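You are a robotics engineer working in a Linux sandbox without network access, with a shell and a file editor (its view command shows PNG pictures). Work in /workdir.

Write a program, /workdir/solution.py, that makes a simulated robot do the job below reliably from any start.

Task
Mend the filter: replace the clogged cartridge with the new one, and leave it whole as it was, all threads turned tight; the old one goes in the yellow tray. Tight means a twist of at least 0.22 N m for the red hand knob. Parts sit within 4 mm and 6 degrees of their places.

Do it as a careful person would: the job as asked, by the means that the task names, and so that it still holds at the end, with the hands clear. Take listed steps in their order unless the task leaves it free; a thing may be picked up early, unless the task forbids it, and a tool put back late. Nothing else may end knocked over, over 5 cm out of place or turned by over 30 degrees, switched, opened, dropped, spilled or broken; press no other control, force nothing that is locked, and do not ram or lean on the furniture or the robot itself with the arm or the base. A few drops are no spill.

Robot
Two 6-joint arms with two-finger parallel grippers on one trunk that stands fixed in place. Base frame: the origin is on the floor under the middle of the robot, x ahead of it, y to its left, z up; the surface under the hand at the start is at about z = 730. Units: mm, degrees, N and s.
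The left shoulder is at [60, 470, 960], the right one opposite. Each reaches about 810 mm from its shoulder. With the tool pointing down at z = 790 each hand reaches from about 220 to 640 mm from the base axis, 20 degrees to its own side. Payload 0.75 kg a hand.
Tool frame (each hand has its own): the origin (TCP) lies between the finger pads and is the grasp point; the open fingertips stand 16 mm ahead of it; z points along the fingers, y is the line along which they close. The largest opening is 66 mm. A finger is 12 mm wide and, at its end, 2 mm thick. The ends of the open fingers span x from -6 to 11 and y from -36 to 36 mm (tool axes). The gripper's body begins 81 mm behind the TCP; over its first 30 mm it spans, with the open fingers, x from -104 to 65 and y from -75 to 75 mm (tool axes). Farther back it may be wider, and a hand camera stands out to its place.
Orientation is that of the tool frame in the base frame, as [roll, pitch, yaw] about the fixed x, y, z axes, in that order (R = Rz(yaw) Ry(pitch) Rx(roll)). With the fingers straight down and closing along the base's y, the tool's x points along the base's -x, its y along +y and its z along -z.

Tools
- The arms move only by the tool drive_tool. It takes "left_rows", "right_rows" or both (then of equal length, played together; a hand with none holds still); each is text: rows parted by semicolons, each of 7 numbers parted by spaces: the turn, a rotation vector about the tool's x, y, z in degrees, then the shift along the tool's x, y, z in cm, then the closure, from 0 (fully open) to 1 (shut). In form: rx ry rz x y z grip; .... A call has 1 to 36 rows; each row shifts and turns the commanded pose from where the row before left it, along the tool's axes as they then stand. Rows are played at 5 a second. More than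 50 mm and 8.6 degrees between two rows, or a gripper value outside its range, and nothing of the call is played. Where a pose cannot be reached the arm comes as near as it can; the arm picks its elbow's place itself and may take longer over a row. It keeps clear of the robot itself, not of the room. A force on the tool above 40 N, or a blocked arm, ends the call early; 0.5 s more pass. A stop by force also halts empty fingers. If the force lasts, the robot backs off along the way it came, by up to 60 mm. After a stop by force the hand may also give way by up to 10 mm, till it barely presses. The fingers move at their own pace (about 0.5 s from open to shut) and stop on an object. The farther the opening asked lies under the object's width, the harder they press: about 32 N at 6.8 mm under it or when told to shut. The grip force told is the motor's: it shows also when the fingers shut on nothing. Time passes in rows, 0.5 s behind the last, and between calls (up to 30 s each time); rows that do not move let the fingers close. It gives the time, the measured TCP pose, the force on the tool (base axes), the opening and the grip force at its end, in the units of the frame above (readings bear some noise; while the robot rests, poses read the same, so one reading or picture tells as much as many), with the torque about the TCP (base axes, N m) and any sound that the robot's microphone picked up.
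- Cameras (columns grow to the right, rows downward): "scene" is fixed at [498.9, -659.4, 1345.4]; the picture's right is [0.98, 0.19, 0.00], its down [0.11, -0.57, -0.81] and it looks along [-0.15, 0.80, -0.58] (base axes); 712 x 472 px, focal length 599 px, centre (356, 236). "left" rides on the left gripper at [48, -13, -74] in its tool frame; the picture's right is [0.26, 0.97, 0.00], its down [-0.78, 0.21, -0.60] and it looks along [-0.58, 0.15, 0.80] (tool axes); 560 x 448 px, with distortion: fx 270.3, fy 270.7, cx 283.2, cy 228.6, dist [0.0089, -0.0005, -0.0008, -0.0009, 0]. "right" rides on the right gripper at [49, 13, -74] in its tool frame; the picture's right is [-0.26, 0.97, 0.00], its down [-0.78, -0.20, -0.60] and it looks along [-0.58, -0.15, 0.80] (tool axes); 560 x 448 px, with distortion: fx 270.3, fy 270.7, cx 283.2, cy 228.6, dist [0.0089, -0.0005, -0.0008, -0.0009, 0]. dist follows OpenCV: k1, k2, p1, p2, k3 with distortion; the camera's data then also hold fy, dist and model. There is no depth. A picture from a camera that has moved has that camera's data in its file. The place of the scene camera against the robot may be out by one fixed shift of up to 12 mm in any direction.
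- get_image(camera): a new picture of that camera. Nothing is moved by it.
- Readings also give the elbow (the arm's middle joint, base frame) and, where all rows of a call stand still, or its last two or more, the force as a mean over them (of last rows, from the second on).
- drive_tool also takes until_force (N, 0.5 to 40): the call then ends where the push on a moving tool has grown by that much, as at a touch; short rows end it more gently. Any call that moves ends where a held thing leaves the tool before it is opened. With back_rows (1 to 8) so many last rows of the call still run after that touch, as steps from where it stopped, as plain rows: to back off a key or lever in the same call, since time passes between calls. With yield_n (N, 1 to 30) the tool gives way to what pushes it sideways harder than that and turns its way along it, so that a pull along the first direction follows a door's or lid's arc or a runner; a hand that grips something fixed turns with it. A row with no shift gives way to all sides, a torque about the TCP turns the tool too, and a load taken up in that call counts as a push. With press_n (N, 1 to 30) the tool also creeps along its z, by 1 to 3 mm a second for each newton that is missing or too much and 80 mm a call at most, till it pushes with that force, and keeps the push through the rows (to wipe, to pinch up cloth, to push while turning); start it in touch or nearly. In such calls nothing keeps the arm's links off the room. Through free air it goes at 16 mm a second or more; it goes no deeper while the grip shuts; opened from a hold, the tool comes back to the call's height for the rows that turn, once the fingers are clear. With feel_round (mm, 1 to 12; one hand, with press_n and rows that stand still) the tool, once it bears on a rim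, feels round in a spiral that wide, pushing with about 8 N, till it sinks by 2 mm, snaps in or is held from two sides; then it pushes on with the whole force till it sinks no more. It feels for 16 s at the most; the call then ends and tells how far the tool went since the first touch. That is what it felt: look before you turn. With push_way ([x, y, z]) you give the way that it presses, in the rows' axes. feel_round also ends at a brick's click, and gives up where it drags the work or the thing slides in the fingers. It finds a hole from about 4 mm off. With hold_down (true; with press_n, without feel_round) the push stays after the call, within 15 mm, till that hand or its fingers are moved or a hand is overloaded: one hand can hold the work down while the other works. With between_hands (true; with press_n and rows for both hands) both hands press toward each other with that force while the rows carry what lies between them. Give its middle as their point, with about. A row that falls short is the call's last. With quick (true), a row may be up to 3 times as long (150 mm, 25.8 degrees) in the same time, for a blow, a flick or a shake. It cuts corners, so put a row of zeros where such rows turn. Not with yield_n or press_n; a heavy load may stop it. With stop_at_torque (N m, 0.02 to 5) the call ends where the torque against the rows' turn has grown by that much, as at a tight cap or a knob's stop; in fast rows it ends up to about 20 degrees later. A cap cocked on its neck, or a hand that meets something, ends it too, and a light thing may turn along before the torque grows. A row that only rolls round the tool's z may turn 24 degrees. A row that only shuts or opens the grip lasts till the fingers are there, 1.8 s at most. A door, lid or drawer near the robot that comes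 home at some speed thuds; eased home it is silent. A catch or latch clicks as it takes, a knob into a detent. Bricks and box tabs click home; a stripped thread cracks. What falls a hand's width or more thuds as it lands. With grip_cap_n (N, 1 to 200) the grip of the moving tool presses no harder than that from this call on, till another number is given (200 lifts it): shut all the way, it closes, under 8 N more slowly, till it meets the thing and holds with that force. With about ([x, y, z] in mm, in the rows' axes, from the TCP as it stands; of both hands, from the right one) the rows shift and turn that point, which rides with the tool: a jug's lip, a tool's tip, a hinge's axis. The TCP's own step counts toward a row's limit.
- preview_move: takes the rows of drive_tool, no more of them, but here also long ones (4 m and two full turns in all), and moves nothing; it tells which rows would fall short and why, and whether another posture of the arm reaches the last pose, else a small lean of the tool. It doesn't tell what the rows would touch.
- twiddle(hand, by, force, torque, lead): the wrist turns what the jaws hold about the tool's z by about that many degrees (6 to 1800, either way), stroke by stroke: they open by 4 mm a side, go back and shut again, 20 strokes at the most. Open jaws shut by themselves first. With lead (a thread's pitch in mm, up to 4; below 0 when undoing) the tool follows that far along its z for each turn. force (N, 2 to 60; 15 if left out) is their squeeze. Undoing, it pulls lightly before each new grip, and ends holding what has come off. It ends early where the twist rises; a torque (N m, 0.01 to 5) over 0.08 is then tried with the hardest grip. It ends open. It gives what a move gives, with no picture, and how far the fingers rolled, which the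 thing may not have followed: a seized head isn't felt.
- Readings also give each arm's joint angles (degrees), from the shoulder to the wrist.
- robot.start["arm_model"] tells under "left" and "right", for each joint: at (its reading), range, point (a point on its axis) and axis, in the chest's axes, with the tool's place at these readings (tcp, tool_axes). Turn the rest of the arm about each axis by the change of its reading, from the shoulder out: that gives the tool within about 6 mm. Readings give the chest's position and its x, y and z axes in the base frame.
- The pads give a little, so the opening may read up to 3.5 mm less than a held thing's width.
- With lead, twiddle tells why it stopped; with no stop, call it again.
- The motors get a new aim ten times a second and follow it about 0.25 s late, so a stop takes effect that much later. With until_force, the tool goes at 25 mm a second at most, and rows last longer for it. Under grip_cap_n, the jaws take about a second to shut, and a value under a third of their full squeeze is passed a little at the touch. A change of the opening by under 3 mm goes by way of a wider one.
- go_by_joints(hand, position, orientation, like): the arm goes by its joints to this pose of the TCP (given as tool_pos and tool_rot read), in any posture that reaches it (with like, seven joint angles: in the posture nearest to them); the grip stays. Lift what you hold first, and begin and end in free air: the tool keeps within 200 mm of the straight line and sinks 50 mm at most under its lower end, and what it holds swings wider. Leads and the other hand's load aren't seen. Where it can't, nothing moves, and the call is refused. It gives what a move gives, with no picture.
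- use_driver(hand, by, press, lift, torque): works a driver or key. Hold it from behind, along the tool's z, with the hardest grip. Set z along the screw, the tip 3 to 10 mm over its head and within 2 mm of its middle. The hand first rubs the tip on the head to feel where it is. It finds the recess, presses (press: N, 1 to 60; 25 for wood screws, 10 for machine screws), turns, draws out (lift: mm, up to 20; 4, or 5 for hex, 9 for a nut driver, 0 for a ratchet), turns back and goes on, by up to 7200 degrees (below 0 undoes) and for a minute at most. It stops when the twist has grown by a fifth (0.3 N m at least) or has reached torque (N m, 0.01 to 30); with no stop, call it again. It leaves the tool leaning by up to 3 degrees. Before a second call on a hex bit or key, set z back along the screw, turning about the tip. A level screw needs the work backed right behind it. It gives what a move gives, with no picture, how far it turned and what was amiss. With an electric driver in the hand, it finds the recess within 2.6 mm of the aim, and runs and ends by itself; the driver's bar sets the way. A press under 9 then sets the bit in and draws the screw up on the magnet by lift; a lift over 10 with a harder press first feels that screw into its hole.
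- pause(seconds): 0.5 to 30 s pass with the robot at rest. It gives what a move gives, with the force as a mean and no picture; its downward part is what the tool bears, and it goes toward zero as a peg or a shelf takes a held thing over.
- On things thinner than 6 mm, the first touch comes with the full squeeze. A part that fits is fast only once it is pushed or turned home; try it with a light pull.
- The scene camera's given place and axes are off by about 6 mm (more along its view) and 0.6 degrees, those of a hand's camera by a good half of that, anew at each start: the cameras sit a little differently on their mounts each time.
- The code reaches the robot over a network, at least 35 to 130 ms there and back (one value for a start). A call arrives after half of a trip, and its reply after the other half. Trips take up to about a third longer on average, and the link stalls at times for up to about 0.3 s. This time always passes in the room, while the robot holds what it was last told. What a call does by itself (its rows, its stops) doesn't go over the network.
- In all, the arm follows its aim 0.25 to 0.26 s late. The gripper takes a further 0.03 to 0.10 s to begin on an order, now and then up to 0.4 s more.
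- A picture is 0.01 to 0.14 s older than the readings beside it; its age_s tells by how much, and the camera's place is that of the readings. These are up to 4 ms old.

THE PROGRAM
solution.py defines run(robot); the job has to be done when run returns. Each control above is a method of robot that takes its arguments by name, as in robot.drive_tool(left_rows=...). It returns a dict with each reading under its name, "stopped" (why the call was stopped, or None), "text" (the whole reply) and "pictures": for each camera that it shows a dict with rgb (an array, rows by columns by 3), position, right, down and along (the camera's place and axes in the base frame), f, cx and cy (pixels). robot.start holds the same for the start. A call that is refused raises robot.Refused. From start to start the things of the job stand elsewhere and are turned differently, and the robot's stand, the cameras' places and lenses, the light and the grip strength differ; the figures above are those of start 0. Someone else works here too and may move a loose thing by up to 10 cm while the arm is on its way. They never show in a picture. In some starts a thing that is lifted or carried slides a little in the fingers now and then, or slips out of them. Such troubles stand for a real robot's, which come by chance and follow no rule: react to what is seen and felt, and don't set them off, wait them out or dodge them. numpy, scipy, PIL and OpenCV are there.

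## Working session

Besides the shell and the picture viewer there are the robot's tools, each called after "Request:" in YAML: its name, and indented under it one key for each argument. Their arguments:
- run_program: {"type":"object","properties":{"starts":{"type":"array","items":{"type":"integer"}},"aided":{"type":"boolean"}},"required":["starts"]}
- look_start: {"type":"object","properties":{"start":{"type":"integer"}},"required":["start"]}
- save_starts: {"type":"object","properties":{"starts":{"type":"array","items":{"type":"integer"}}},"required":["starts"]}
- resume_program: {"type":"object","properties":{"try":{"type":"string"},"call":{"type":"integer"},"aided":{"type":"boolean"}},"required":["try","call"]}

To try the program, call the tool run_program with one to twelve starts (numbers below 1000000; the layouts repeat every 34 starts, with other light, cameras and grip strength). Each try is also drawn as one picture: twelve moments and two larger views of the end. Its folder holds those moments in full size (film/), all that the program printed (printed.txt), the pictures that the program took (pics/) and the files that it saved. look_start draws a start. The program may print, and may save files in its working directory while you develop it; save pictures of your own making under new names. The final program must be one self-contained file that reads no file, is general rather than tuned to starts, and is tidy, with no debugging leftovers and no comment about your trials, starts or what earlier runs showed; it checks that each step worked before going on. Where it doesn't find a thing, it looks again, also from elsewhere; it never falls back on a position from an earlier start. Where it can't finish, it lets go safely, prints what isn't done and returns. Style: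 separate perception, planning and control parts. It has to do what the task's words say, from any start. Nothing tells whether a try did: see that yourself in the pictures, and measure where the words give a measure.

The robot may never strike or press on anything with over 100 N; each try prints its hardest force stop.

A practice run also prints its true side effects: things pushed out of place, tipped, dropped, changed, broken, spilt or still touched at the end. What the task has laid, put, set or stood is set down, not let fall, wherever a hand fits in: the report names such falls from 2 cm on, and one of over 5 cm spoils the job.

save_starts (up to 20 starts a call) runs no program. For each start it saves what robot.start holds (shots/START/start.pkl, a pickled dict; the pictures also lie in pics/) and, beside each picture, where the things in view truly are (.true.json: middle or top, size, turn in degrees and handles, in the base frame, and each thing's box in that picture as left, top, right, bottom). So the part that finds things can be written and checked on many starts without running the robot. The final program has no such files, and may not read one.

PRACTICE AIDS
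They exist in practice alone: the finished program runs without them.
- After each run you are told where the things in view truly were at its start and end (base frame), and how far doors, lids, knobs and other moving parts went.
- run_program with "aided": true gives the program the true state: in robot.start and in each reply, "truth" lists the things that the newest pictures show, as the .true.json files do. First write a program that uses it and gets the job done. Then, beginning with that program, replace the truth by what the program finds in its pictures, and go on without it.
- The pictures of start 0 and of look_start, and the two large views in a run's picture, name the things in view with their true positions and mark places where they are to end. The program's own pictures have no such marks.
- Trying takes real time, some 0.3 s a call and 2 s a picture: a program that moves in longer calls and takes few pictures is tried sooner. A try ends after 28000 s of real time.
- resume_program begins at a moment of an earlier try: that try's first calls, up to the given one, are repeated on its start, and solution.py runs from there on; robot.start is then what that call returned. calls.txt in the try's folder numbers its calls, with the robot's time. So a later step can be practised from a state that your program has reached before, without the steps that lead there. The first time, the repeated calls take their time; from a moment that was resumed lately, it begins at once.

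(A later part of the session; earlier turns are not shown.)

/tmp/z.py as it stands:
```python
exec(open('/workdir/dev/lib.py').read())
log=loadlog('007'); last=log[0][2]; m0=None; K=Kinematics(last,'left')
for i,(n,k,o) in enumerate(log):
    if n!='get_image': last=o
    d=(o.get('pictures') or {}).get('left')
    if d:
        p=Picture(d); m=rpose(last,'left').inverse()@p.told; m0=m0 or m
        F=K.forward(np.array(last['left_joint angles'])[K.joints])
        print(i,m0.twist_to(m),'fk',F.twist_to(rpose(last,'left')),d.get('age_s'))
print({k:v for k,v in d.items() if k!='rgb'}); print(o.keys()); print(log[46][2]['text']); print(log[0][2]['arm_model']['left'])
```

Request:
run_program:
  starts: [36,37,39,40]
  aided: true

```text
start 36: the program ran to its end; ended at 1776 s after 902 calls; force stops 0; side effects: filter old was dropped, not set down; picture: runs/019_start36/film.png
truly, at the start (base frame, mm): new cartridge middle [481.0, -245.0, 784.0], turned -144.0 degrees; filter hood middle [420.0, 50.0, 834.0], turned -90.0 degrees; red hand knob middle [420.0, 50.0, 885.0], turned -90.0 degrees; clogged cartridge middle [420.0, 50.0, 804.0], turned -90.0 degrees; yellow tray top [420.0, 295.0, 746.0], turned -90.0 degrees; yellow tray middle [420.0, 295.0, 757.0], turned -90.0 degrees; dust filter pot middle [420.0, 50.0, 813.0], turned -90.0 degrees; filter kit board middle [410.0, 50.0, 736.0], turned -90.0 degrees
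truly, at the end (base frame, mm): new cartridge middle [422.0, 50.0, 804.0], turned -69.0 degrees; filter hood middle [257.0, 262.0, 769.0], turned 30.0 degrees; red hand knob middle [447.0, 172.0, 757.0], turned 14.0 degrees; clogged cartridge middle [376.0, 139.0, 768.0], turned -65.0 degrees; yellow tray top [420.0, 295.0, 746.0], turned -90.0 degrees; yellow tray middle [420.0, 295.0, 757.0], turned -90.0 degrees; gold trimming burr middle [335.0, 790.0, 773.0], turned -90.0 degrees
78 DROP old cartridge
79 put the old cartridge in the tray: the old cartridge slipped out of the fingers
391 put the old cartridge in the tray: the old cartridge could not be picked up
436 DROP hood
437 fit the hood: the hood slipped out of the fingers
534 fit the hood: the hood could not be picked up
607 fit the hood: the hood could not be picked up
680 fit the hood: the hood could not be picked up
753 fit the hood: the hood could not be picked up
826 fit the hood: the hood could not be picked up
899 fit the hood: the hood could not be picked up
Not done: fit the hood

start 37: the program ran to its end; ended at 609 s after 321 calls; force stops 0; side effects: none; picture: runs/019_start37/film.png
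truly, at the start (base frame, mm): new cartridge middle [514.0, -247.0, 784.0], turned 102.0 degrees; filter hood middle [420.0, 50.0, 834.0], turned -90.0 degrees; red hand knob middle [420.0, 50.0, 885.0], turned -90.0 degrees; clogged cartridge middle [420.0, 50.0, 804.0], turned -90.0 degrees; yellow tray top [420.0, 295.0, 746.0], turned -90.0 degrees; dust filter pot middle [420.0, 50.0, 813.0], turned -90.0 degrees; filter kit board middle [410.0, 50.0, 736.0], turned -90.0 degrees; yellow tray middle [420.0, 295.0, 757.0], turned -90.0 degrees
truly, at the end (base frame, mm): new cartridge middle [420.0, 50.0, 804.0], turned 32.0 degrees; filter hood middle [419.0, 50.0, 834.0], turned -90.0 degrees; red hand knob middle [420.0, 50.0, 885.0], turned -137.0 degrees; clogged cartridge middle [423.0, 292.0, 788.0], turned -69.0 degrees; yellow tray top [420.0, 295.0, 746.0], turned -90.0 degrees; yellow tray middle [420.0, 295.0, 757.0], turned -90.0 degrees; pad carton middle [115.0, -580.0, 738.0], turned -86.0 degrees
91 DROP new cartridge
92 fit the new cartridge: the new cartridge slipped out of the fingers
135 fit the new cartridge: the new cartridge could not be picked up
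146 fit the new cartridge: the fingers did not get round the new cartridge
208 DROP knob
209 screw on the knob: the knob slipped out of the fingers
DONE

start 39: the program ran to its end; ended at 729 s after 381 calls; force stops 0; side effects: none; picture: runs/019_start39/film.png
truly, at the start (base frame, mm): new cartridge middle [489.0, -115.0, 784.0], turned -35.0 degrees; filter hood middle [420.0, 50.0, 834.0], turned -90.0 degrees; red hand knob middle [420.0, 50.0, 885.0], turned -90.0 degrees; clogged cartridge middle [420.0, 50.0, 804.0], turned -90.0 degrees; yellow tray top [420.0, 295.0, 746.0], turned -90.0 degrees; dust filter pot middle [420.0, 50.0, 813.0], turned -90.0 degrees; filter kit board middle [410.0, 50.0, 736.0], turned -90.0 degrees; yellow tray middle [420.0, 295.0, 757.0], turned -90.0 degrees
truly, at the end (base frame, mm): new cartridge middle [566.0, -660.0, 758.0], turned 122.0 degrees; filter hood middle [340.0, 168.0, 780.0], turned -89.0 degrees; red hand knob middle [452.0, 167.0, 754.0], turned 29.0 degrees; clogged cartridge middle [421.0, 293.0, 788.0], turned -80.0 degrees; yellow tray top [420.0, 295.0, 746.0], turned -90.0 degrees; yellow tray middle [420.0, 295.0, 757.0], turned -90.0 degrees
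truly, parts that move: blue mailer left lid wing turns from 90 (shut) to 0 (open) degrees: 0 at the start, 0 to 0 on the way, 0 at the end
50 DROP knob
51 take off the knob: the knob slipped out of the fingers
124 DROP new cartridge
125 fit the new cartridge: the new cartridge slipped out of the fingers
168 fit the new cartridge: the new cartridge is not to be seen
210 fit the new cartridge: the new cartridge is not to be seen
252 fit the new cartridge: the new cartridge is not to be seen
294 fit the new cartridge: the new cartridge is not to be seen
336 fit the new cartridge: the new cartridge is not to be seen
378 fit the new cartridge: the new cartridge is not to be seen
Not done: fit the new cartridge

start 40: the program ran to its end; ended at 843 s after 426 calls; force stops 0; side effects: none; picture: runs/019_start40/film.png
truly, at the start (base frame, mm): new cartridge middle [378.0, -347.0, 784.0], turned -127.0 degrees; filter hood middle [420.0, -50.0, 834.0], turned -90.0 degrees; red hand knob middle [420.0, -50.0, 885.0], turned -90.0 degrees; clogged cartridge middle [420.0, -50.0, 804.0], turned -90.0 degrees; yellow tray top [420.0, 195.0, 746.0], turned -90.0 degrees; dust filter pot middle [420.0, -50.0, 813.0], turned -90.0 degrees; filter kit board middle [410.0, -50.0, 736.0], turned -90.0 degrees; yellow tray middle [420.0, 195.0, 757.0], turned -90.0 degrees
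truly, at the end (base frame, mm): new cartridge middle [378.0, -347.0, 784.0], turned -127.0 degrees; filter hood middle [423.0, -51.0, 848.0], turned -89.0 degrees; red hand knob middle [469.0, -297.0, 754.0], turned -161.0 degrees; clogged cartridge middle [420.0, -50.0, 804.0], turned -90.0 degrees; yellow tray top [420.0, 195.0, 746.0], turned -90.0 degrees; yellow tray middle [420.0, 195.0, 757.0], turned -90.0 degrees; spindle leaflet middle [524.0, 680.0, 863.0], turned -90.0 degrees; pad carton middle [115.0, -680.0, 738.0], turned -86.0 degrees
truly, parts that move: blue mailer left back ear turns from 90 (shut) to 0 (open) degrees: 0 at the start, 0 to 0 on the way, 0 at the end; blue mailer left outer wall turns from 90 (shut) to 0 (open) degrees: -0 at the start, -0 to -0 on the way, -0 at the end; blue mailer left lid wing turns from 90 (shut) to 0 (open) degrees: 0 at the start, 0 to 0 on the way, 0 at the end
63 DROP hood
64 take off the hood: the hood slipped out of the fingers
147 put the old cartridge in the tray: the old cartridge is not to be seen
193 put the old cartridge in the tray: the old cartridge is not to be seen
239 put the old cartridge in the tray: the old cartridge is not to be seen
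285 put the old cartridge in the tray: the old cartridge is not to be seen
331 put the old cartridge in the tray: the old cartridge is not to be seen
377 put the old cartridge in the tray: the old cartridge is not to be seen
423 put the old cartridge in the tray: the old cartridge is not to be seen
Not done: put the old cartridge in the tray
```

```bash
cd /workdir; awk '$1>=76 && $1<=135' runs/019_start36/trace.txt | cut -c1-200
```

```text
76 l t141.1 r4 p[  0.2   0.6 833.3] q[ 46.5  41.3  71.4   7.2  58.5 155. ] F[ 2.  -1.7 -0.3] Tz0.02 w66.1 tilt[  4.4 -10.7]  
77 l t142.5 r3 p[  0.2   0.6 833.3] q[ 46.5  41.3  71.4   7.2  58.5 155. ] F[-0.5  0.5 -0.6] Tz0.02 w51.6 tilt[  4.4 -10.7]  
77 == lift_off left
78 l t145.9 r14 p[  0.    1.5 962. ] q[ 46.4  35.   57.2   6.6  79.6 156.9] F[-0.4  0.  -4.8] Tz-0.01 w51.6 held[ -0.2   2.6 890.4][ 0.1 -0.7]  
78 == hover left [  0. 245. 746.]
78 DROP old cartridge
79 l t150.8 r13 p[ -0.5 243.6 862.7] q[ 21.8  13.5 112.7  11.4  45.6 146.6] F[ 0.6 -0.3 -0.7] Tz0.04 w41.5 tilt[ 7.4 -9.6]  
79 !!! put the old cartridge in the tray: the old cartridge slipped out of the fingers
79 checkpoint trouble
79 == recover
79 == come_clear
80 l t151.6 r1 p[ -0.7 242.1 862.9] q[ 21.8  13.5 112.7  11.9  45.4 146.3] F[ 1.6 -0.4 -0.1] Tz0.01 w41.5 tilt[  7.3 -10. ]  
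81 l t152.8 r2 p[ -0.7 242.  863. ] q[ 21.8  13.5 112.7  11.9  45.5 146.3] F[ 1.2 -0.6 -1.5] Tz0.01 w65.5 tilt[  7.3 -10. ]  
82 l t154.8 r7 p[ -0.7 241.9 903.4] q[ 21.6   9.3 109.7  11.6  52.5 147.3] F[ 1.9 -1.5 -0.4] Tz0.03 w65.5 tilt[  7.3 -10.5]  
83   look l 1 b60/117 pl0/20 dq[ 1.1 -0.6  1.1 -2.3 -2.7 -0.1] err[ 0.1  0.   0.  -1.6  0.8 -0.4] pot[0.2 0.5] y0.8 T(1 1 813 y-89 t0) 
83   find_pot False [  0.2   0.5 742. ] y0.8 T(1 1 813 y-89 t0)
83   follow old cartridge False False T(-6 93 791 y-87 t41)
83   find old cartridge False [ -0.7 243.5 833.5] tilt1 y20 T(-6 93 791 y-87 t41)
83 == search old cartridge
83 == park right
84 l t158.2 r8 p[ 16.9 253.6 976.8] q[ 15.7   3.9 103.5  19.   61.  129.6] F[ 1.2 -0.7 -0.1] Tz-0.00 w65.5 tilt[  9.7 -17.5]  
85   look l 1 b126/178 pl8/36 dq[ 1.  -0.5  0.9 -2.3 -2.5 -0.2] err[ 0.1 -0.1 -0.1 -3.   1.  -0.1] pot[0.2 0.5] y0.8 T(1 1 813 y-89 t0) 
85   follow old cartridge False False T(-6 93 791 y-87 t41)
85   find old cartridge True [-72.4   1.5 760.9] tilt77 y50 T(-6 93 791 y-87 t41)
85 == discard_old
85 == fetch old cartridge left
85 == pass_on old cartridge left
85 == pick left old cartridge 
85 == park right
87 l t169.8 r46 p[-96.3 -14.2 821.9] q[ 70.4  51.7  62.5 -33.7  86.4 -41.2] F[ 3.5 -7.  -0.5] Tz-0.00 w65.5 tilt[27.6 23.5]  
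88   look l 1 b75/77 pl41/45 dq[ 1.  -0.5  0.8 -2.3 -2.5 -0.2] err[ 0.4 -0.3  0.2 -3.   0.5 -3.2] pot[0.7 0.4] y0.7 T(1 1 813 y-89 t0) 
88   follow old cartridge False False T(-6 93 791 y-87 t41)
88   find old cartridge False [-72.4   1.5 760.9] tilt77 y50 T(-6 93 791 y-87 t41)
88 == search old cartridge
88 == park right
89 l t174.2 r17 p[-141.1  152.   924.7] q[ 46.2  -6.9 126.7  10.   42.6 -17.8] F[ 0.8 -1.6 -1. ] Tz-0.00 w65.5 tilt[ 10.  -17.4]  
90   look l 1 b138/170 pl29/67 dq[ 1.  -0.4  0.7 -2.2 -2.5 -0.3] err[-0.  -0.4 -0.1 -2.9 -2.2 -2.6] pot[0.6 0.3] y0.7 T(1 1 813 y-89 t0) 
90   follow old cartridge False False T(-6 93 791 y-87 t41)
90   find old cartridge False [-72.4   1.5 760.9] tilt77 y50 T(-6 93 791 y-87 t41)
90 == park right
91 l t177.0 r8 p[-174.5  218.3  923.1] q[ 40.4 -20.8 140.2  12.4  43.8 -24.8] F[-0.8 -0.1  0. ] Tz0.06 w65.5 tilt[ 10.2 -17.6]  
92   look l 1 b185/233 pl25/68 dq[ 1.  -0.3  0.5 -2.3 -2.4 -0.2] err[-0.1 -0.4  0.  -2.8  0.  -1.5] pot[0.8 0.5] y0.7 T(1 1 813 y-89 t0) 
92   follow old cartridge False False T(-6 93 791 y-87 t41)
92   find old cartridge False [-72.4   1.5 760.9] tilt77 y50 T(-6 93 791 y-87 t41)
92 == park right
93 l t180.0 r10 p[-172.6   58.6  920.7] q[ 61.5   4.  114.7   0.6  43.9   3.9] F[ 2.7 -3.1  1.1] Tz0.01 w65.5 tilt[ 10.2 -16.7]  
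94   look l 1 b184/211 pl38/67 dq[ 1.  -0.2  0.4 -2.3 -2.4 -0.2] err[-0.  -0.4  0.2 -3.3 -1.1 -2.3] pot[0.6 0.7] y0.8 T(1 1 813 y-89 t0) 
94   follow old cartridge False False T(-6 93 791 y-87 t41)
94   find old cartridge False [-72.4   1.5 760.9] tilt77 y50 T(-6 93 791 y-87 t41)
94 == park left
95 l t184.1 r15 p[-124.   366.9 1029.8] q[ 10.  -20.7 116.2   3.5  86.8   2.6] F[ 0.9  0.1 -0.6] Tz0.03 w65.5 tilt[ 0.  -1.2]  
96 r t188.8 r20 p[-136.6  -78.2  912.5] q[62.3 19.6 94.2  0.8 48.  -2.9] F[-1.5 -3.1 -1.3] Tz-0.04 w66.1 tilt[ 9.7 16.5]  
97   look r 1 b121/168 pl59/65 dq[ 1.1 -0.2  0.4 -2.4 -1.3 -0.4] err[ 0.1 -0.5 -0.1  0.5  5.2 -0.9] pot[0.5 1. ] y0.9 T(1 1 813 y-89 t0) 
97   follow old cartridge False False T(-6 93 791 y-87 t41)
97   find old cartridge False [-72.4   1.5 760.9] tilt77 y50 T(-6 93 791 y-87 t41)
97 == park left
98 r t191.2 r7 p[-166.6  -14.2  913. ] q[ 68.9  27.1  81.9  -1.7  52.9 -10.9] F[-1.1 -2.8 -0.5] Tz0.00 w66.1 tilt[10.  16.8]  
99   look r 1 b123/189 pl51/67 dq[ 1.1 -0.4  0.6 -2.4 -1.4 -0.3] err[ 0.1 -0.4 -0.3  0.6  6.  -0.6] pot[0.4 0.9] y0.8 T(1 1 813 y-89 t0) 
99   follow old cartridge False False T(-6 93 791 y-87 t41)
99   find old cartridge False [-72.4   1.5 760.9] tilt77 y50 T(-6 93 791 y-87 t41)
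99 == park left
100 r t194.1 r10 p[-165.1 -173.6  914.5] q[ 58.9   2.1 118.8   3.   40.2   1.2] F[ 1.1  1.8 -0.2] Tz0.00 w66.1 tilt[10.  17.2]  
101   look r 1 b135/173 pl68/68 dq[ 1.1 -0.4  0.6 -2.5 -1.3 -0.4] err[ 0.2 -0.5  0.2  1.6  6.8 -2. ] pot[0.3 1.3] y1.1 T(1 1 813 y-89 t0) 
101   follow old cartridge False False T(-6 93 791 y-87 t41)
101   find old cartridge False [-72.4   1.5 760.9] tilt77 y50 T(-6 93 791 y-87 t41)
101 == park right
102 r t198.1 r15 p[-123.  -471.1 1031.1] q[  8.4 -21.4 116.5   3.5  86.4   2.3] F[0.5 0.4 0.5] Tz0.01 w66.1 tilt[-0.1  1.1]  
103 l t201.3 r13 p[-31.7 155.2 919.8] q[ 38.6   6.8 110.8  -2.   45.4  11.9] F[-1.5  0.7 -1.3] Tz0.03 w65.5 tilt[16.7 -9.6]  
104   look l 1 b70/104 pl37/65 dq[ 0.9 -0.1  0.3 -2.3 -2.3 -0.3] err[ 0.2 -0.3  0.2 -4.5 -0.5 -1.6] pot[0.7 1.1] y0.9 T(1 1 813 y-89 t0) 
104   follow old cartridge False False T(-6 93 791 y-87 t41)
104   find old cartridge False [-72.4   1.5 760.9] tilt77 y50 T(-6 93 791 y-87 t41)
104 == park right
105 l t204.3 r10 p[ 16.   58.5 920.6] q[ 39.8  24.7  84.1  10.8  55.4 -23.3] F[ 0.5 -0.4  0. ] Tz0.01 w65.5 tilt[  9.5 -16.6]  
106   look l 1 b128/133 pl10/19 dq[ 0.9 -0.1  0.3 -2.3 -2.3 -0.3] err[ 0.  -0.3  0.1 -4.9 -0.3 -1. ] pot[0.7 1.1] y0.9 T(1 1 813 y-89 t0) 
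106   follow old cartridge False False T(-6 93 791 y-87 t41)
106   find old cartridge False [-72.4   1.5 760.9] tilt77 y50 T(-6 93 791 y-87 t41)
106 == park right
107 l t208.4 r16 p[-219.7  315.1  922.7] q[ 36.7 -45.4 155.1  -0.6  52.    9. ] F[ 3.2 -1.  -0.4] Tz-0.00 w65.5 tilt[ 17.6 -10.4]  
108   look l 1 b138/176 pl0/28 dq[ 0.9 -0.2  0.3 -2.3 -2.3 -0.3] err[-0.  -0.2  0.2 -3.  -0.7 -2. ] pot[0.7 1.1] y0.9 T(1 1 813 y-89 t0) 
108   follow old cartridge False False T(-6 93 791 y-87 t41)
108   find old cartridge False [-72.4   1.5 760.9] tilt77 y50 T(-6 93 791 y-87 t41)
108 == park right
109 l t213.0 r18 p[-175.5  -97.8  917.1] q[70.5 29.3 77.2 -2.9 57.1 13.8] F[-0.5  3.2 -0.3] Tz-0.01 w65.5 tilt[ 10.2 -16.1]  
110   look l 1 b120/147 pl38/44 dq[ 0.9 -0.2  0.3 -2.3 -2.3 -0.3] err[-0.1 -0.1  0.2 -3.4 -0.4 -2.7] pot[0.3 1.1] y0.9 T(1 1 813 y-89 t0) 
110   follow old cartridge False False T(-6 93 791 y-87 t41)
110   find old cartridge False [-72.4   1.5 760.9] tilt77 y50 T(-6 93 791 y-87 t41)
110 == park right
111 l t217.8 r18 p[-29.7 314.4 920.8] q[ 12.7  -5.8 126.5  12.3  42.9 -22.9] F[ 2.7 -0.7 -1.3] Tz0.05 w65.5 tilt[ 16.8 -10.7]  
112   look l 1 b59/79 pl0/22 dq[ 0.9 -0.2  0.3 -2.3 -2.4 -0.3] err[ 0.1 -0.4  0.2 -4.1 -0.3 -2.4] pot[0.3 1.1] y0.9 T(1 1 813 y-89 t0) 
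112   follow old cartridge False False T(-6 93 791 y-87 t41)
112   find old cartridge False [-72.4   1.5 760.9] tilt77 y50 T(-6 93 791 y-87 t41)
112 == park right
113 l t222.5 r18 p[ 15.6 -99.9 923. ] q[52.2 54.3 30.7  4.2 77.7 -6.6] F[-8.7 11.  -2.1] Tz0.02 w65.5 tilt[ 10.6 -16.3]  
114   look l 1 b106/115 pl0/0 dq[ 0.9 -0.2  0.3 -2.3 -2.4 -0.3] err[-0.  -0.3  0.  -4.6 -0.1 -1.2] pot[0.3 1.1] y0.9 T(1 1 813 y-89 t0) 
114   follow old cartridge False False T(-6 93 791 y-87 t41)
114   find old cartridge False [-72.4   1.5 760.9] tilt77 y50 T(-6 93 791 y-87 t41)
114 == park right
115 l t228.1 r23 p[-228.6  376.6  923.2] q[ 29.3 -55.5 158.2  -8.7  61.6  35. ] F[ 1.8 -0.2  1.7] Tz0.01 w65.5 tilt[20.4 -0.8]  
116   look l 1 b92/104 pl0/3 dq[ 0.9 -0.   0.2 -2.4 -2.3 -0.3] err[-0.5  1.3  0.1 -8.5  5.  15.3] pot[0.3 1.1] y0.9 T(1 1 813 y-89 t0) 
116   follow old cartridge False False T(-6 93 791 y-87 t41)
116   find old cartridge False [-72.4   1.5 760.9] tilt77 y50 T(-6 93 791 y-87 t41)
116 == park right
117 l t231.5 r11 p[-42.1 374.9 919.2] q[  9.7  -7.7 133.   -3.8  36.9  15.1] F[-2.5 -0.6 -1.1] Tz0.06 w65.5 tilt[18.8 -0.6]  
118   look l 1 b44/61 pl0/0 dq[ 0.9 -0.1  0.2 -2.4 -2.3 -0.3] err[-0.   1.7 -0.1 -9.3  4.1 16.3] pot[0.3 1.1] y0.9 T(1 1 813 y-89 t0) 
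118   follow old cartridge False False T(-6 93 791 y-87 t41)
118   find old cartridge False [-72.4   1.5 760.9] tilt77 y50 T(-6 93 791 y-87 t41)
118 == park left
119 l t234.2 r9 p[-119.9  371.6 1029.6] q[ 11.3 -19.7 119.    1.6  81.1  15.7] F[ 0.7  0.9 -0.6] Tz0.01 w65.5 tilt[0.2 0.4]  
120 r t239.0 r21 p[ 20.9 -10.2 914.5] q[50.9 49.7 41.2  5.5 71.1  9.2] F[-7.1 -7.7 -1.3] Tz0.01 w66.1 tilt[ 9.7 16.8]  
121   look r 1 b92/120 pl6/6 dq[ 1.  -0.3  0.4 -2.5 -1.3 -0.3] err[ 0.1 -0.4 -0.  -0.1  4.1 -0.7] pot[0.3 1.1] y0.9 T(1 1 813 y-89 t0) 
121   follow old cartridge False False T(-6 93 791 y-87 t41)
121   find old cartridge False [-72.4   1.5 760.9] tilt77 y50 T(-6 93 791 y-87 t41)
121 == park left
122 r t242.0 r10 p[  21.2 -173.8  907.9] q[37.9 24.1 88.  12.1 51.6 26.8] F[ 3.5  1.7 -0.2] Tz-0.02 w66.1 tilt[ 9.3 16.8]  
123   look r 1 b169/175 pl64/64 dq[ 1.1 -0.3  0.4 -2.5 -1.3 -0.3] err[-0.  -0.5 -0.   0.2  3.8 -0.6] pot[0.5 0.9] y0.9 T(1 1 813 y-89 t0) 
123   follow old cartridge False False T(-6 93 791 y-87 t41)
123   find old cartridge False [-72.4   1.5 760.9] tilt77 y50 T(-6 93 791 y-87 t41)
123 == park left
124 r t245.3 r12 p[-165.5 -334.3  918.2] q[ 35.9 -21.2 142.2  15.1  41.7  32.1] F[0.4 2.  0.5] Tz-0.03 w66.1 tilt[10.5 17.7]  
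125   look r 1 b151/176 pl67/67 dq[ 1.  -0.3  0.4 -2.5 -1.3 -0.3] err[ 0.1 -0.4  0.1  1.   5.1 -1.5] pot[0.5 0.5] y1.0 T(1 1 813 y-89 t0) 
125   follow old cartridge False False T(-6 93 791 y-87 t41)
125   find old cartridge True [ 38.2 222.3 774.1] tilt78 y-125 T(-6 93 791 y-87 t41)
125 == pass_on old cartridge left
125 == pick left old cartridge 
125 == park right
126 r t249.4 r11 p[-121.9 -472.7 1025.5] q[  8.8 -20.7 117.3   2.9  85.4  32.2] F[ 0.  -0.9 -1.7] Tz-0.01 w66.1 tilt[-0.4  0.4]  
127 l t253.2 r16 p[ 14.1 198.9 843.9] q[ 42.8  28.4 102.8 -38.9  54.4 133.5] F[-0.5  0.   0.1] Tz-0.00 w65.5 tilt[22.  18.8]  
128   look l 0 b24/72 pl0/0 dq[ 0.9 -0.1  0.2 -2.4 -2.3 -0.3] err[-0.   1.7 -0.1 -9.3  4.1 16.3] pot[0.5 0.5] y1.0 T(1 1 813 y-89 t0) 
128   follow old cartridge False False T(-6 93 791 y-87 t41)
128   find old cartridge False [ 38.2 222.3 774.1] tilt78 y-125 T(-6 93 791 y-87 t41)
128 == search old cartridge
128 == park right
129 l t256.9 r14 p[-89.8 235.3 920. ] q[ 41.2  -4.4 129.8 -20.2  42.5  57.8] F[ 0.6  0.7 -1. ] Tz-0.03 w65.5 tilt[19.6 -0.1]  
130   look l 1 b34/90 pl0/34 dq[ 0.8  0.   0.2 -2.5 -2.6 -0.4] err[-1.5  1.5 -2.7 -9.8  2.1 12.6] pot[0.5 0.5] y1.0 T(1 1 813 y-89 t0) 
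130   follow old cartridge False False T(-6 93 791 y-87 t41)
130   find old cartridge False [ 38.2 222.3 774.1] tilt78 y-125 T(-6 93 791 y-87 t41)
130 == park right
131 l t259.4 r7 p[-42.  238.7 922.9] q[ 35.7   1.5 121.1 -19.   45.8  53.2] F[-1.5  1.1  0.4] Tz-0.02 w65.5 tilt[19.6  0. ]  
132   look l 0 b34/103 pl0/22 dq[ 0.8  0.   0.2 -2.5 -2.6 -0.4] err[-1.5  1.5 -2.7 -9.8  2.1 12.6] pot[0.5 0.5] y1.0 T(1 1 813 y-89 t0) 
132 == park right
133 l t262.4 r11 p[-218.6  314.4  923.8] q[ 41.6 -41.9 156.5  -7.5  48.   20.8] F[ 2.  -3.8 -0.5] Tz0.02 w65.5 tilt[ 17.5 -10.3]  
134   look l 1 b125/170 pl0/19 dq[ 0.9 -0.1  0.3 -2.5 -2.5 -0.3] err[ 0.1  0.1  0.3 -3.4 -0.1 -0.3] pot[0.5 0.5] y1.0 T(1 1 813 y-89 t0) 
134   follow old cartridge False False T(-6 93 791 y-87 t41)
134   find old cartridge False [ 38.2 222.3 774.1] tilt78 y-125 T(-6 93 791 y-87 t41)
134 == park right
135 l t265.8 r11 p[-41.5 375.8 919.6] q[  8.  -10.2 131.6  -0.9  41.6  11.3] F[-2.3 -0.5 -1.5] Tz0.03 w65.5 tilt[18.9 -0.6]  
```

```bash
cd /workdir; cat dev/vl.py dev/ck.py dev/z.py dev/lib.py
```

```text
"""view logged looks with the model drawn in: vl.py run cols scale n1 n2 ..."""
exec(open('/workdir/dev/lib.py').read())
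def P_(d): return d and Pose(d['p'],d['R'])
def looks(run): return {l['n']:l for l in loadlog(run)[1] if l['n'] or l['side']=='left'}
def pic_of(l,hold=True):
    cam=HandCamera(P_(l['mount'])); cam.gain=l['gain']; cam.finger_count=999
    p=cam.prepare(l['data'],l['width']); p.camera=P_(l['tool'])@cam.mount; sc=Scene(); sc.pot=P_(l['pot'])
    for part in sc.parts: part.pose=P_(l['parts'][part.name])
    held=next((q for q in sc.parts if q.name==l['part']),None)
    if held: held.pose=P_(l['tool'])@P_(l['hold'])
    return p,sc,cam,held
def overlay(l,S=1,plain=False,box=None):
    p,sc,cam,held=pic_of(l); eye=p.camera.p
    e=board_edges(eye)+pot_edges(sc.pot.inverse()(eye)).placed(sc.pot); vis=lambda pts: p.project(pts[p.camera.inverse()(pts)[:,2]>10])
    parts=[q.edges(q.pose.inverse()(eye)).placed(q.pose).points for q in sc.parts if q.pose is not None]
    return draw(p,[] if plain else [vis(e.points),vis(np.vstack(parts))],S=S,text=f"{l['n']} {l['side']} {l['part']}",box=box)
if __name__=='__main__':
    L=looks(sys.argv[1]); show([overlay(L[abs(int(n))],float(sys.argv[3]),n.startswith('-')) for n in sys.argv[4:]],int(sys.argv[2]))
exec(open('/workdir/dev/lib.py').read())
class _U(pickle.Unpickler):
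    def persistent_load(s,i): return None if i=='robot' else globals()[i[4:]]
def load_ck(path): return _U(open('/workdir/runs/'+path,'rb')).load()
"""zoom: z.py scale x0 y0 x1 y1 cols run:n[:p] ..."""
import sys; A=sys.argv[1:]; __name__='x'
exec(open('/workdir/dev/vl.py').read())
C={}
ims=[]
for a in A[6:]:
    r,n,*pl=a.split(':'); C[r]=C.get(r) or looks(r)
    l=C[r][int(n)]; p,sc,cam,held=pic_of(l); p.rgb=np.clip(p.rgb,0,255); eye=p.camera.p
    pts=np.vstack([q.edges(q.pose.inverse()(eye)).placed(q.pose).points for q in sc.parts if q.pose is not None])
    ims.append(draw(p,[] if pl else [[],p.project(pts[p.camera.inverse()(pts)[:,2]>10])],S=float(A[0]),box=tuple(map(int,A[1:5])),text=a))
show(ims,int(A[5]))
import glob,pickle,sys
for _f in sorted(glob.glob('/workdir/src/*.py')): exec(open(_f).read())
np.set_printoptions(precision=2, suppress=True, linewidth=220)
def loadlog(run): return pickle.load(open(sorted(glob.glob(f'/workdir/runs/{run}*/log.pkl'),key=len)[0],'rb'))
def rpose(o,h): return Pose(o[h+'_tool_pos'],Rotation.from_euler('xyz',o[h+'_tool_rot'],degrees=True).as_matrix())
def show(ims,cols=2,out='/tmp/m.png'):
    h=max(i.shape[0] for i in ims); w=max(i.shape[1] for i in ims)
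    W=np.zeros((h*((len(ims)+cols-1)//cols),w*cols,3),np.uint8)
    for k,i in enumerate(ims): W[(k//cols)*h:(k//cols)*h+i.shape[0],(k%cols)*w:(k%cols)*w+i.shape[1]]=i
    cv2.imwrite(out,W[...,::-1])
def draw(pic,pix=(),S=2,box=None,text='',cols=((255,0,255),(0,255,255),(255,255,0),(0,255,0))):
    x0,y0,x1,y1=box or (0,0,*pic.size.astype(int))
    im=cv2.resize(pic.rgb.astype(np.uint8)[y0:y1,x0:x1],None,fx=S,fy=S,interpolation=cv2.INTER_CUBIC)
    for u,col in zip(pix,cols):
        for p in np.reshape(u,(-1,2))-[x0,y0]:
            if abs(p).max()<3000: cv2.circle(im,(int((p[0]+.5)*S*16-8),int((p[1]+.5)*S*16-8)),12,col,-1,cv2.LINE_AA,4)
    cv2.putText(im,text,(3,12),0,.45,(255,0,255))
    return im
def joints_trace(log,h,lo=0,hi=999):
    st=log[0][2]; K=Kinematics(st,h); c=rpose(st,h); qp=K.rest; up=K.rest; out=[]
    for i,(n,k,o) in enumerate(log):
        if n!='drive_tool' or h+'_rows' not in k: continue
        for r in k[h+'_rows'].split(';'):
            r=np.array(r.split(),float); c=c@Pose(r[3:6]*10,turn(r[:3]))
        q,_=K.inverse(rpose(o,h),np.array(o[h+'_joint angles'])[K.joints]); u,_=K.inverse(c,q)
        pose,ax,pt=K._chain(q); tau=np.cross(ax,pose.p-pt)@np.array(o[h+'_force'])/1000+ax@np.array(o[h+'_torque'])
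        if lo<=i<=hi: out.append((i,u-up,q-qp,u-q,tau,q))
        qp,up=q,u
    return out
```

```bash
cd /workdir; python3 dev/vl.py 019_start36 3 0.8 85 88 90 104 116 125
```

```text
(no output)
```

View /tmp/m.png

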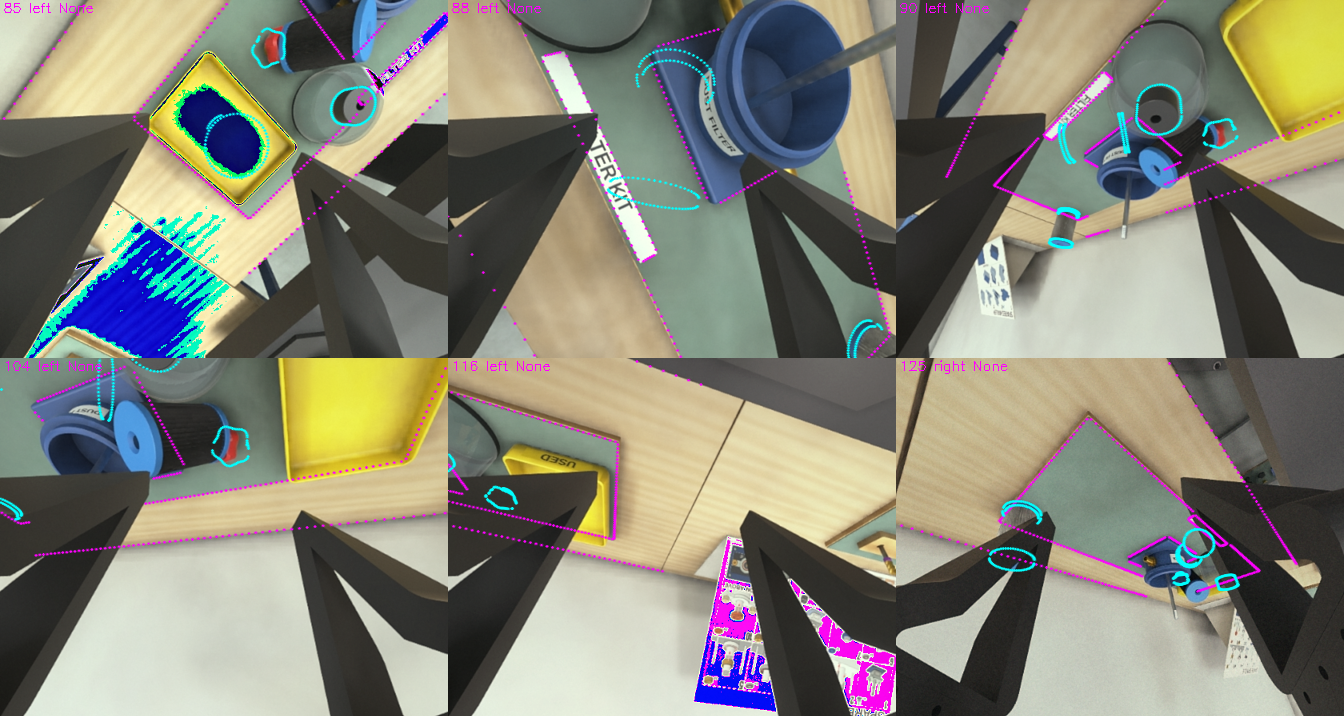

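```bash
cd /workdir; for f in runs/0{09,10,11,12,13,14,15,16}_*/trace.txt; do grep -q "slipped" $f && { echo "## $f"; grep -B4 -A22 "slipped" $f | grep -E "==.*(lift_off|hover|bring_over|set_down|thread_on|unscrew|pass_on)|held|slipped|T\(.*\) *$" | grep -v "look\|find_pot" | cut -c1-60,100-190 | awk '/slipped/{print; s=1; next} s==0{print} s==1&&/(follow|find)/{print; s=2}'; }; done 2>/dev/null | cut -c1-170 | head -120
```

```text
## runs/013_start0/trace.txt
10   find knob True [ -0.7   0.  885. ] tilt0 y1 T(0 0 885 y
13 r t23.9 r15 p[-20.3  14.1 898. ] q[43.8 43.6 53.6  2.4 82tilt[-1.3  0.3]  stopped in row 11 (right hand): the held thing left the tool; the commande
13 !!! take off the knob: the knob slipped out of the finger
17   find knob False [-27.9  20.6 891.7] tilt1 y166 T(-3 16 
## runs/013_start4/trace.txt
12   find knob True [ -0.1   0.7 884.8] tilt0 y-0 T(0 0 885 
14 r t25.1 r13 p[ -5.2  13.4 900.5] q[ 49.8  45.6  49.6   1.6 w0.0 tilt[1.  2.3]  stopped in row 13 (right hand): the held thing left the tool; the com
14 !!! take off the knob: the knob slipped out of the finger
18   find knob True [  6.2  -2.9 884.2] tilt0 y26 T(7 -3 885
29 !!! take off the knob: the knob slipped out of the finger
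33   find knob True [  8.2  -1.7 885.2] tilt0 y163 T(9 -2 88
43 !!! take off the knob: the knob slipped out of the finger
47   find knob False [  1.3  14.8 893.4] tilt2 y150 T(6 2 88
## runs/014_start21/trace.txt
138 == lift_off left
139 l t262.5 r8 p[-81.1 120.  848.4] q[ 36.2  16.3 112.    41 w38.1 held[-80.6 119.5 770.5][ 0.  -0.2]  
139 == bring_over_stud left
140 l t264.7 r16 p[-78.8 120.1 968.4] q[ 35.9   6.4 100.1   03 w0.0 tilt[ 5.6 -9.7]  stopped in row 8 (left hand): the held thing left the tool; the co
140 !!! fit the hood: the hood slipped out of the fingers
144   find hood True [-82.6 106.7 780.8] tilt0 y-0 T(-80 104
## runs/014_start8/trace.txt
103 l t197.2 r15 p[ -2.   -0.  905.6] q[45.3 53.1 34.4  0.9 0 tilt[ 2.7 -3. ]  stopped in row 9 (left hand): the held thing left the tool; the commande
103 !!! take off the knob: the knob slipped out of the finge
107   find knob False [ -0.4  -0.1 893. ] tilt0 y13 T(-19 -3
## runs/014_start9/trace.txt
56   find knob True [  0.5  -0.3 892.2] tilt0 y-64 T(1 0 892
59 r t112.0 r15 p[-21.3  11.1 905.4] q[ 53.   53.3  33.5   50.03 w0.0 tilt[0.5 3.6]  stopped in row 7 (right hand): the held thing left the tool; the c
59 !!! take off the knob: the knob slipped out of the finger
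63   find knob True [  0.6  -0.7 892. ] tilt0 y-61 T(2 0 892
## runs/015_start1/trace.txt
20   follow new cartridge False False T(-47 -182 769 y29 t90
21 == lift_off right
22 r t46.2 r8 p[ -33.8 -206.7  796.8] q[  8.1  36.5  98.8  301 w41.9 tilt[-17.3  32.3]  stopped in row 8 (right hand): the held thing left the tool; th
22 !!! stand up the new cartridge: the new cartridge slipped
26   follow new cartridge False False T(-44 -187 768 y28 t90
## runs/015_start6/trace.txt
64   follow hood True [ -1.3   0.4 834.2] tilt0 T(0 0 834 y-
65 == lift_off right
66 r t130.5 r12 p[ -1.4  -0.1 965.7] q[ 51.9  33.4  59.6  -6w27.7 tilt[10.2  5.7]  stopped in row 10 (right hand): the held thing left the tool; the co
66 !!! take off the hood: the hood slipped out of the finger
70   follow hood True [ -1.2   0.5 833.1] tilt0 T(0 0 834 y-
## runs/016_start14/trace.txt
137 == lift_off left
138 l t256.0 r8 p[-77.4 115.7 854.1] q[  50.7   15.8  111.4  Tz-0.04 w27.5 tilt[10.4 -6.6]  stopped in row 8 (left hand): the held thing left the tool;
138 !!! fit the hood: the hood slipped out of the fingers
142   follow hood True [-77.8 116.1 783.2] tilt2 T(-77 115 7
## runs/016_start17/trace.txt
102 == lift_off right
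103 r t195.9 r8 p[  14.1 -288.9  840.7] q[ 32.2  18.7 110.4 0.03 w51.5 held[  14.2 -289.4  769.3][0.3 0.3]  
103 == bring_over_stud right
104 r t200.0 r20 p[  3.5  -7.5 963.6] q[ 55.5  45.1  39.2  -.04 w41.9 tilt[10.4  4.6]  stopped in row 18 (right hand): the held thing left the tool; th
104 !!! fit the new cartridge: the new cartridge slipped out
108   follow new cartridge False False T(163 -262 757 y-89 t
## runs/016_start23/trace.txt
54 l t103.8 r3 p[ -1.9   0.4 912.2] q[ 45.2  55.2  29.2  -1. w37.1 held[ -1.9   1.5 892.1][-1.2 -0.9]  
54 == hover left [ 30. 130. 742.]
55 l t107.8 r15 p[ 30.4 131.  800.9] q[ 31.9  45.4  69.8   101 w25.5 tilt[ 3.4 -4.8]  heard: thud | stopped in row 15 (left hand): the held thing left 
55 !!! take off the knob: the knob slipped out of the finger
59   follow knob False False T(56 153 760 y-40 t90)
112 !!! fit the new cartridge: the new cartridge slipped out
116   follow new cartridge False False T(-176 -72 772 y110 t
```

```bash
cd /workdir; f() { awk -v a=$2 -v b=$3 '$1>=a && $1<=b' runs/$1/trace.txt | grep -v "park\|checkpoint" | grep -E "==|follow|find |!!!|DROP" | cut -c1-130; }; echo 36; f 019_start36 434 480; echo 37; f 019_start37 90 150 | head -60
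```

```text
36
434   follow hood True [-80.5 117.2 779.8] tilt0 T(-80 117 780 y-89 t0)
435 == lift_off left
436 == bring_over_stud left
436 DROP hood
437 !!! fit the hood: the hood slipped out of the fingers
437 == recover
437 == come_clear
441   follow hood False False T(-163 212 769 y30 t180)
441   follow hood False False T(-163 212 769 y30 t180)
441   find hood False [  1.4  -0.3 935.7] tilt0 y0 T(-163 212 769 y30 t180)
441 == search hood
443   follow hood False False T(-163 212 769 y30 t180)
443   follow hood False False T(-163 212 769 y30 t180)
443   find hood False [  1.4  -0.3 935.7] tilt0 y0 T(-163 212 769 y30 t180)
445   follow hood False False T(-163 212 769 y30 t180)
445   follow hood False False T(-163 212 769 y30 t180)
445   find hood False [  1.4  -0.3 935.7] tilt0 y0 T(-163 212 769 y30 t180)
447   follow hood False False T(-163 212 769 y30 t180)
447   follow hood False False T(-163 212 769 y30 t180)
447   find hood False [  1.4  -0.3 935.7] tilt0 y0 T(-163 212 769 y30 t180)
450   follow hood False False T(-163 212 769 y30 t180)
450   follow hood False False T(-163 212 769 y30 t180)
450   find hood False [  1.4  -0.3 935.7] tilt0 y0 T(-163 212 769 y30 t180)
452   follow hood False False T(-163 212 769 y30 t180)
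452   follow hood False False T(-163 212 769 y30 t180)
452   find hood False [  1.4  -0.3 935.7] tilt0 y0 T(-163 212 769 y30 t180)
454   follow hood False False T(-163 212 769 y30 t180)
454   follow hood False False T(-163 212 769 y30 t180)
454   find hood False [  1.4  -0.3 935.7] tilt0 y0 T(-163 212 769 y30 t180)
457   follow hood False False T(-163 212 769 y30 t180)
457   follow hood False False T(-163 212 769 y30 t180)
457   find hood False [  1.4  -0.3 935.7] tilt0 y0 T(-163 212 769 y30 t180)
459   follow hood False False T(-163 212 769 y30 t180)
459   follow hood False False T(-163 212 769 y30 t180)
459   find hood False [  1.4  -0.3 935.7] tilt0 y0 T(-163 212 769 y30 t180)
461   follow hood False False T(-163 212 769 y30 t180)
461   follow hood False False T(-163 212 769 y30 t180)
461   find hood False [  1.4  -0.3 935.7] tilt0 y0 T(-163 212 769 y30 t180)
463   follow hood False False T(-163 212 769 y30 t180)
463   follow hood False False T(-163 212 769 y30 t180)
463   find hood False [  1.4  -0.3 935.7] tilt0 y0 T(-163 212 769 y30 t180)
465   follow hood False False T(-163 212 769 y30 t180)
465   follow hood False False T(-163 212 769 y30 t180)
465   find hood False [  1.4  -0.3 935.7] tilt0 y0 T(-163 212 769 y30 t180)
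467   follow hood False False T(-163 212 769 y30 t180)
467   follow hood False False T(-163 212 769 y30 t180)
467   find hood False [  1.4  -0.3 935.7] tilt0 y0 T(-163 212 769 y30 t180)
469   follow hood False False T(-163 212 769 y30 t180)
469   follow hood False False T(-163 212 769 y30 t180)
469   find hood False [  1.4  -0.3 935.7] tilt0 y0 T(-163 212 769 y30 t180)
472   follow hood False False T(-163 212 769 y30 t180)
472   follow hood False False T(-163 212 769 y30 t180)
472   find hood False [  1.4  -0.3 935.7] tilt0 y0 T(-163 212 769 y30 t180)
474   follow hood False False T(-163 212 769 y30 t180)
474   follow hood False False T(-163 212 769 y30 t180)
474   find hood True [ -48.7 -404.2  784.9] tilt79 y-90 T(-163 212 769 y30 t180)
474 == fit hood
474 == fetch hood left
474 == pass_on hood left
474 == pick right hood 
476   follow hood False False T(-163 212 769 y30 t180)
476   find hood False [ -48.7 -404.2  784.9] tilt79 y-90 T(-163 212 769 y30 t180)
476 == search hood
478   follow hood False False T(-163 212 769 y30 t180)
478   find hood False [ -48.7 -404.2  784.9] tilt79 y-90 T(-163 212 769 y30 t180)
480   follow hood False False T(-163 212 769 y30 t180)
480   find hood False [ -48.7 -404.2  784.9] tilt79 y-90 T(-163 212 769 y30 t180)
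37
90 == lift_off right
91 == put right [-90. -50. 742.]
91 == hover right [-90. -50. 742.]
91 DROP new cartridge
92 !!! fit the new cartridge: the new cartridge slipped out of the fingers
92 == recover
92 == come_clear
96   follow new cartridge False False T(-2 -115 784 y-99 t0)
96   find new cartridge True [   0.6 -117.3  781.4] tilt6 y0 T(-2 -115 784 y-99 t0)
96 == fit new cartridge
96 == fetch new cartridge left
96 == pass_on new cartridge left
96 == pick right new cartridge 
98   follow new cartridge False False T(-71 -149 784 y-98 t0)
98   find new cartridge True [ -71.4 -149.1  784.1] tilt0 y0 T(-71 -149 784 y-98 t0)
98 == pass_on new cartridge left
98 == pick right new cartridge 
100   follow new cartridge True [ -71.6 -148.6  783.4] tilt0 T(-71 -149 784 y-98 t0)
102   follow new cartridge True [ -71.6 -148.4  783.4] tilt0 T(-71 -149 784 y-98 t0)
107 == lift_off right
108 == put right [-90. -50. 742.]
108 == hover right [-90. -50. 742.]
110 == set_down right [-90. -50. 742.]
114   follow new cartridge True [-90.4 -49.3 788.2] tilt14 T(-90 -50 790 y-91 t13)
114 == pick left new cartridge 
117   follow new cartridge False False T(-90 -50 790 y-91 t13)
117   find new cartridge False [-90.4 -49.3 788.2] tilt14 y10 T(-90 -50 790 y-91 t13)
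117 == search new cartridge
119   follow new cartridge True [-81.1 -60.5 780.6] tilt12 T(-90 -50 790 y-91 t13)
119 == pick left new cartridge 
121   follow new cartridge False False T(-90 -50 790 y-91 t13)
121   find new cartridge True [-91.1 -49.7 788.3] tilt12 y0 T(-90 -50 790 y-91 t13)
121 == pick left new cartridge 
123   follow new cartridge False False T(-90 -50 790 y-91 t13)
123   find new cartridge False [-91.1 -49.7 788.3] tilt12 y0 T(-90 -50 790 y-91 t13)
123 == search new cartridge
125   follow new cartridge True [-80.5 -61.1 780.3] tilt13 T(-90 -50 790 y-91 t13)
125 == pick left new cartridge 
127   follow new cartridge False False T(-90 -50 790 y-91 t13)
127   find new cartridge True [-90.6 -49.9 788.6] tilt13 y0 T(-90 -50 790 y-91 t13)
127 == pick left new cartridge 
129   follow new cartridge False False T(-90 -50 790 y-91 t13)
129   find new cartridge False [-90.6 -49.9 788.6] tilt13 y0 T(-90 -50 790 y-91 t13)
129 == search new cartridge
131   follow new cartridge False False T(-90 -50 790 y-91 t13)
131   find new cartridge True [-90.4 -49.9 788.5] tilt14 y0 T(-90 -50 790 y-91 t13)
131 == pick left new cartridge 
133   follow new cartridge False False T(-90 -50 790 y-91 t13)
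133   find new cartridge False [-90.4 -49.9 788.5] tilt14 y0 T(-90 -50 790 y-91 t13)
133 == search new cartridge
135   follow new cartridge True [-80.8 -60.9 780.3] tilt11 T(-90 -50 790 y-91 t13)
135 !!! fit the new cartridge: the new cartridge could not be picked up
135 == recover
135 == come_clear
138   follow new cartridge True [-87.4 -54.6 783.4] tilt12 T(-90 -50 790 y-91 t13)
138 == fit new cartridge
138 == fetch new cartridge left
138 == pick left new cartridge 
140   follow new cartridge False False T(-90 -50 790 y-91 t13)
140   find new cartridge False [-87.4 -54.6 783.4] tilt12 y-1 T(-90 -50 790 y-91 t13)
```

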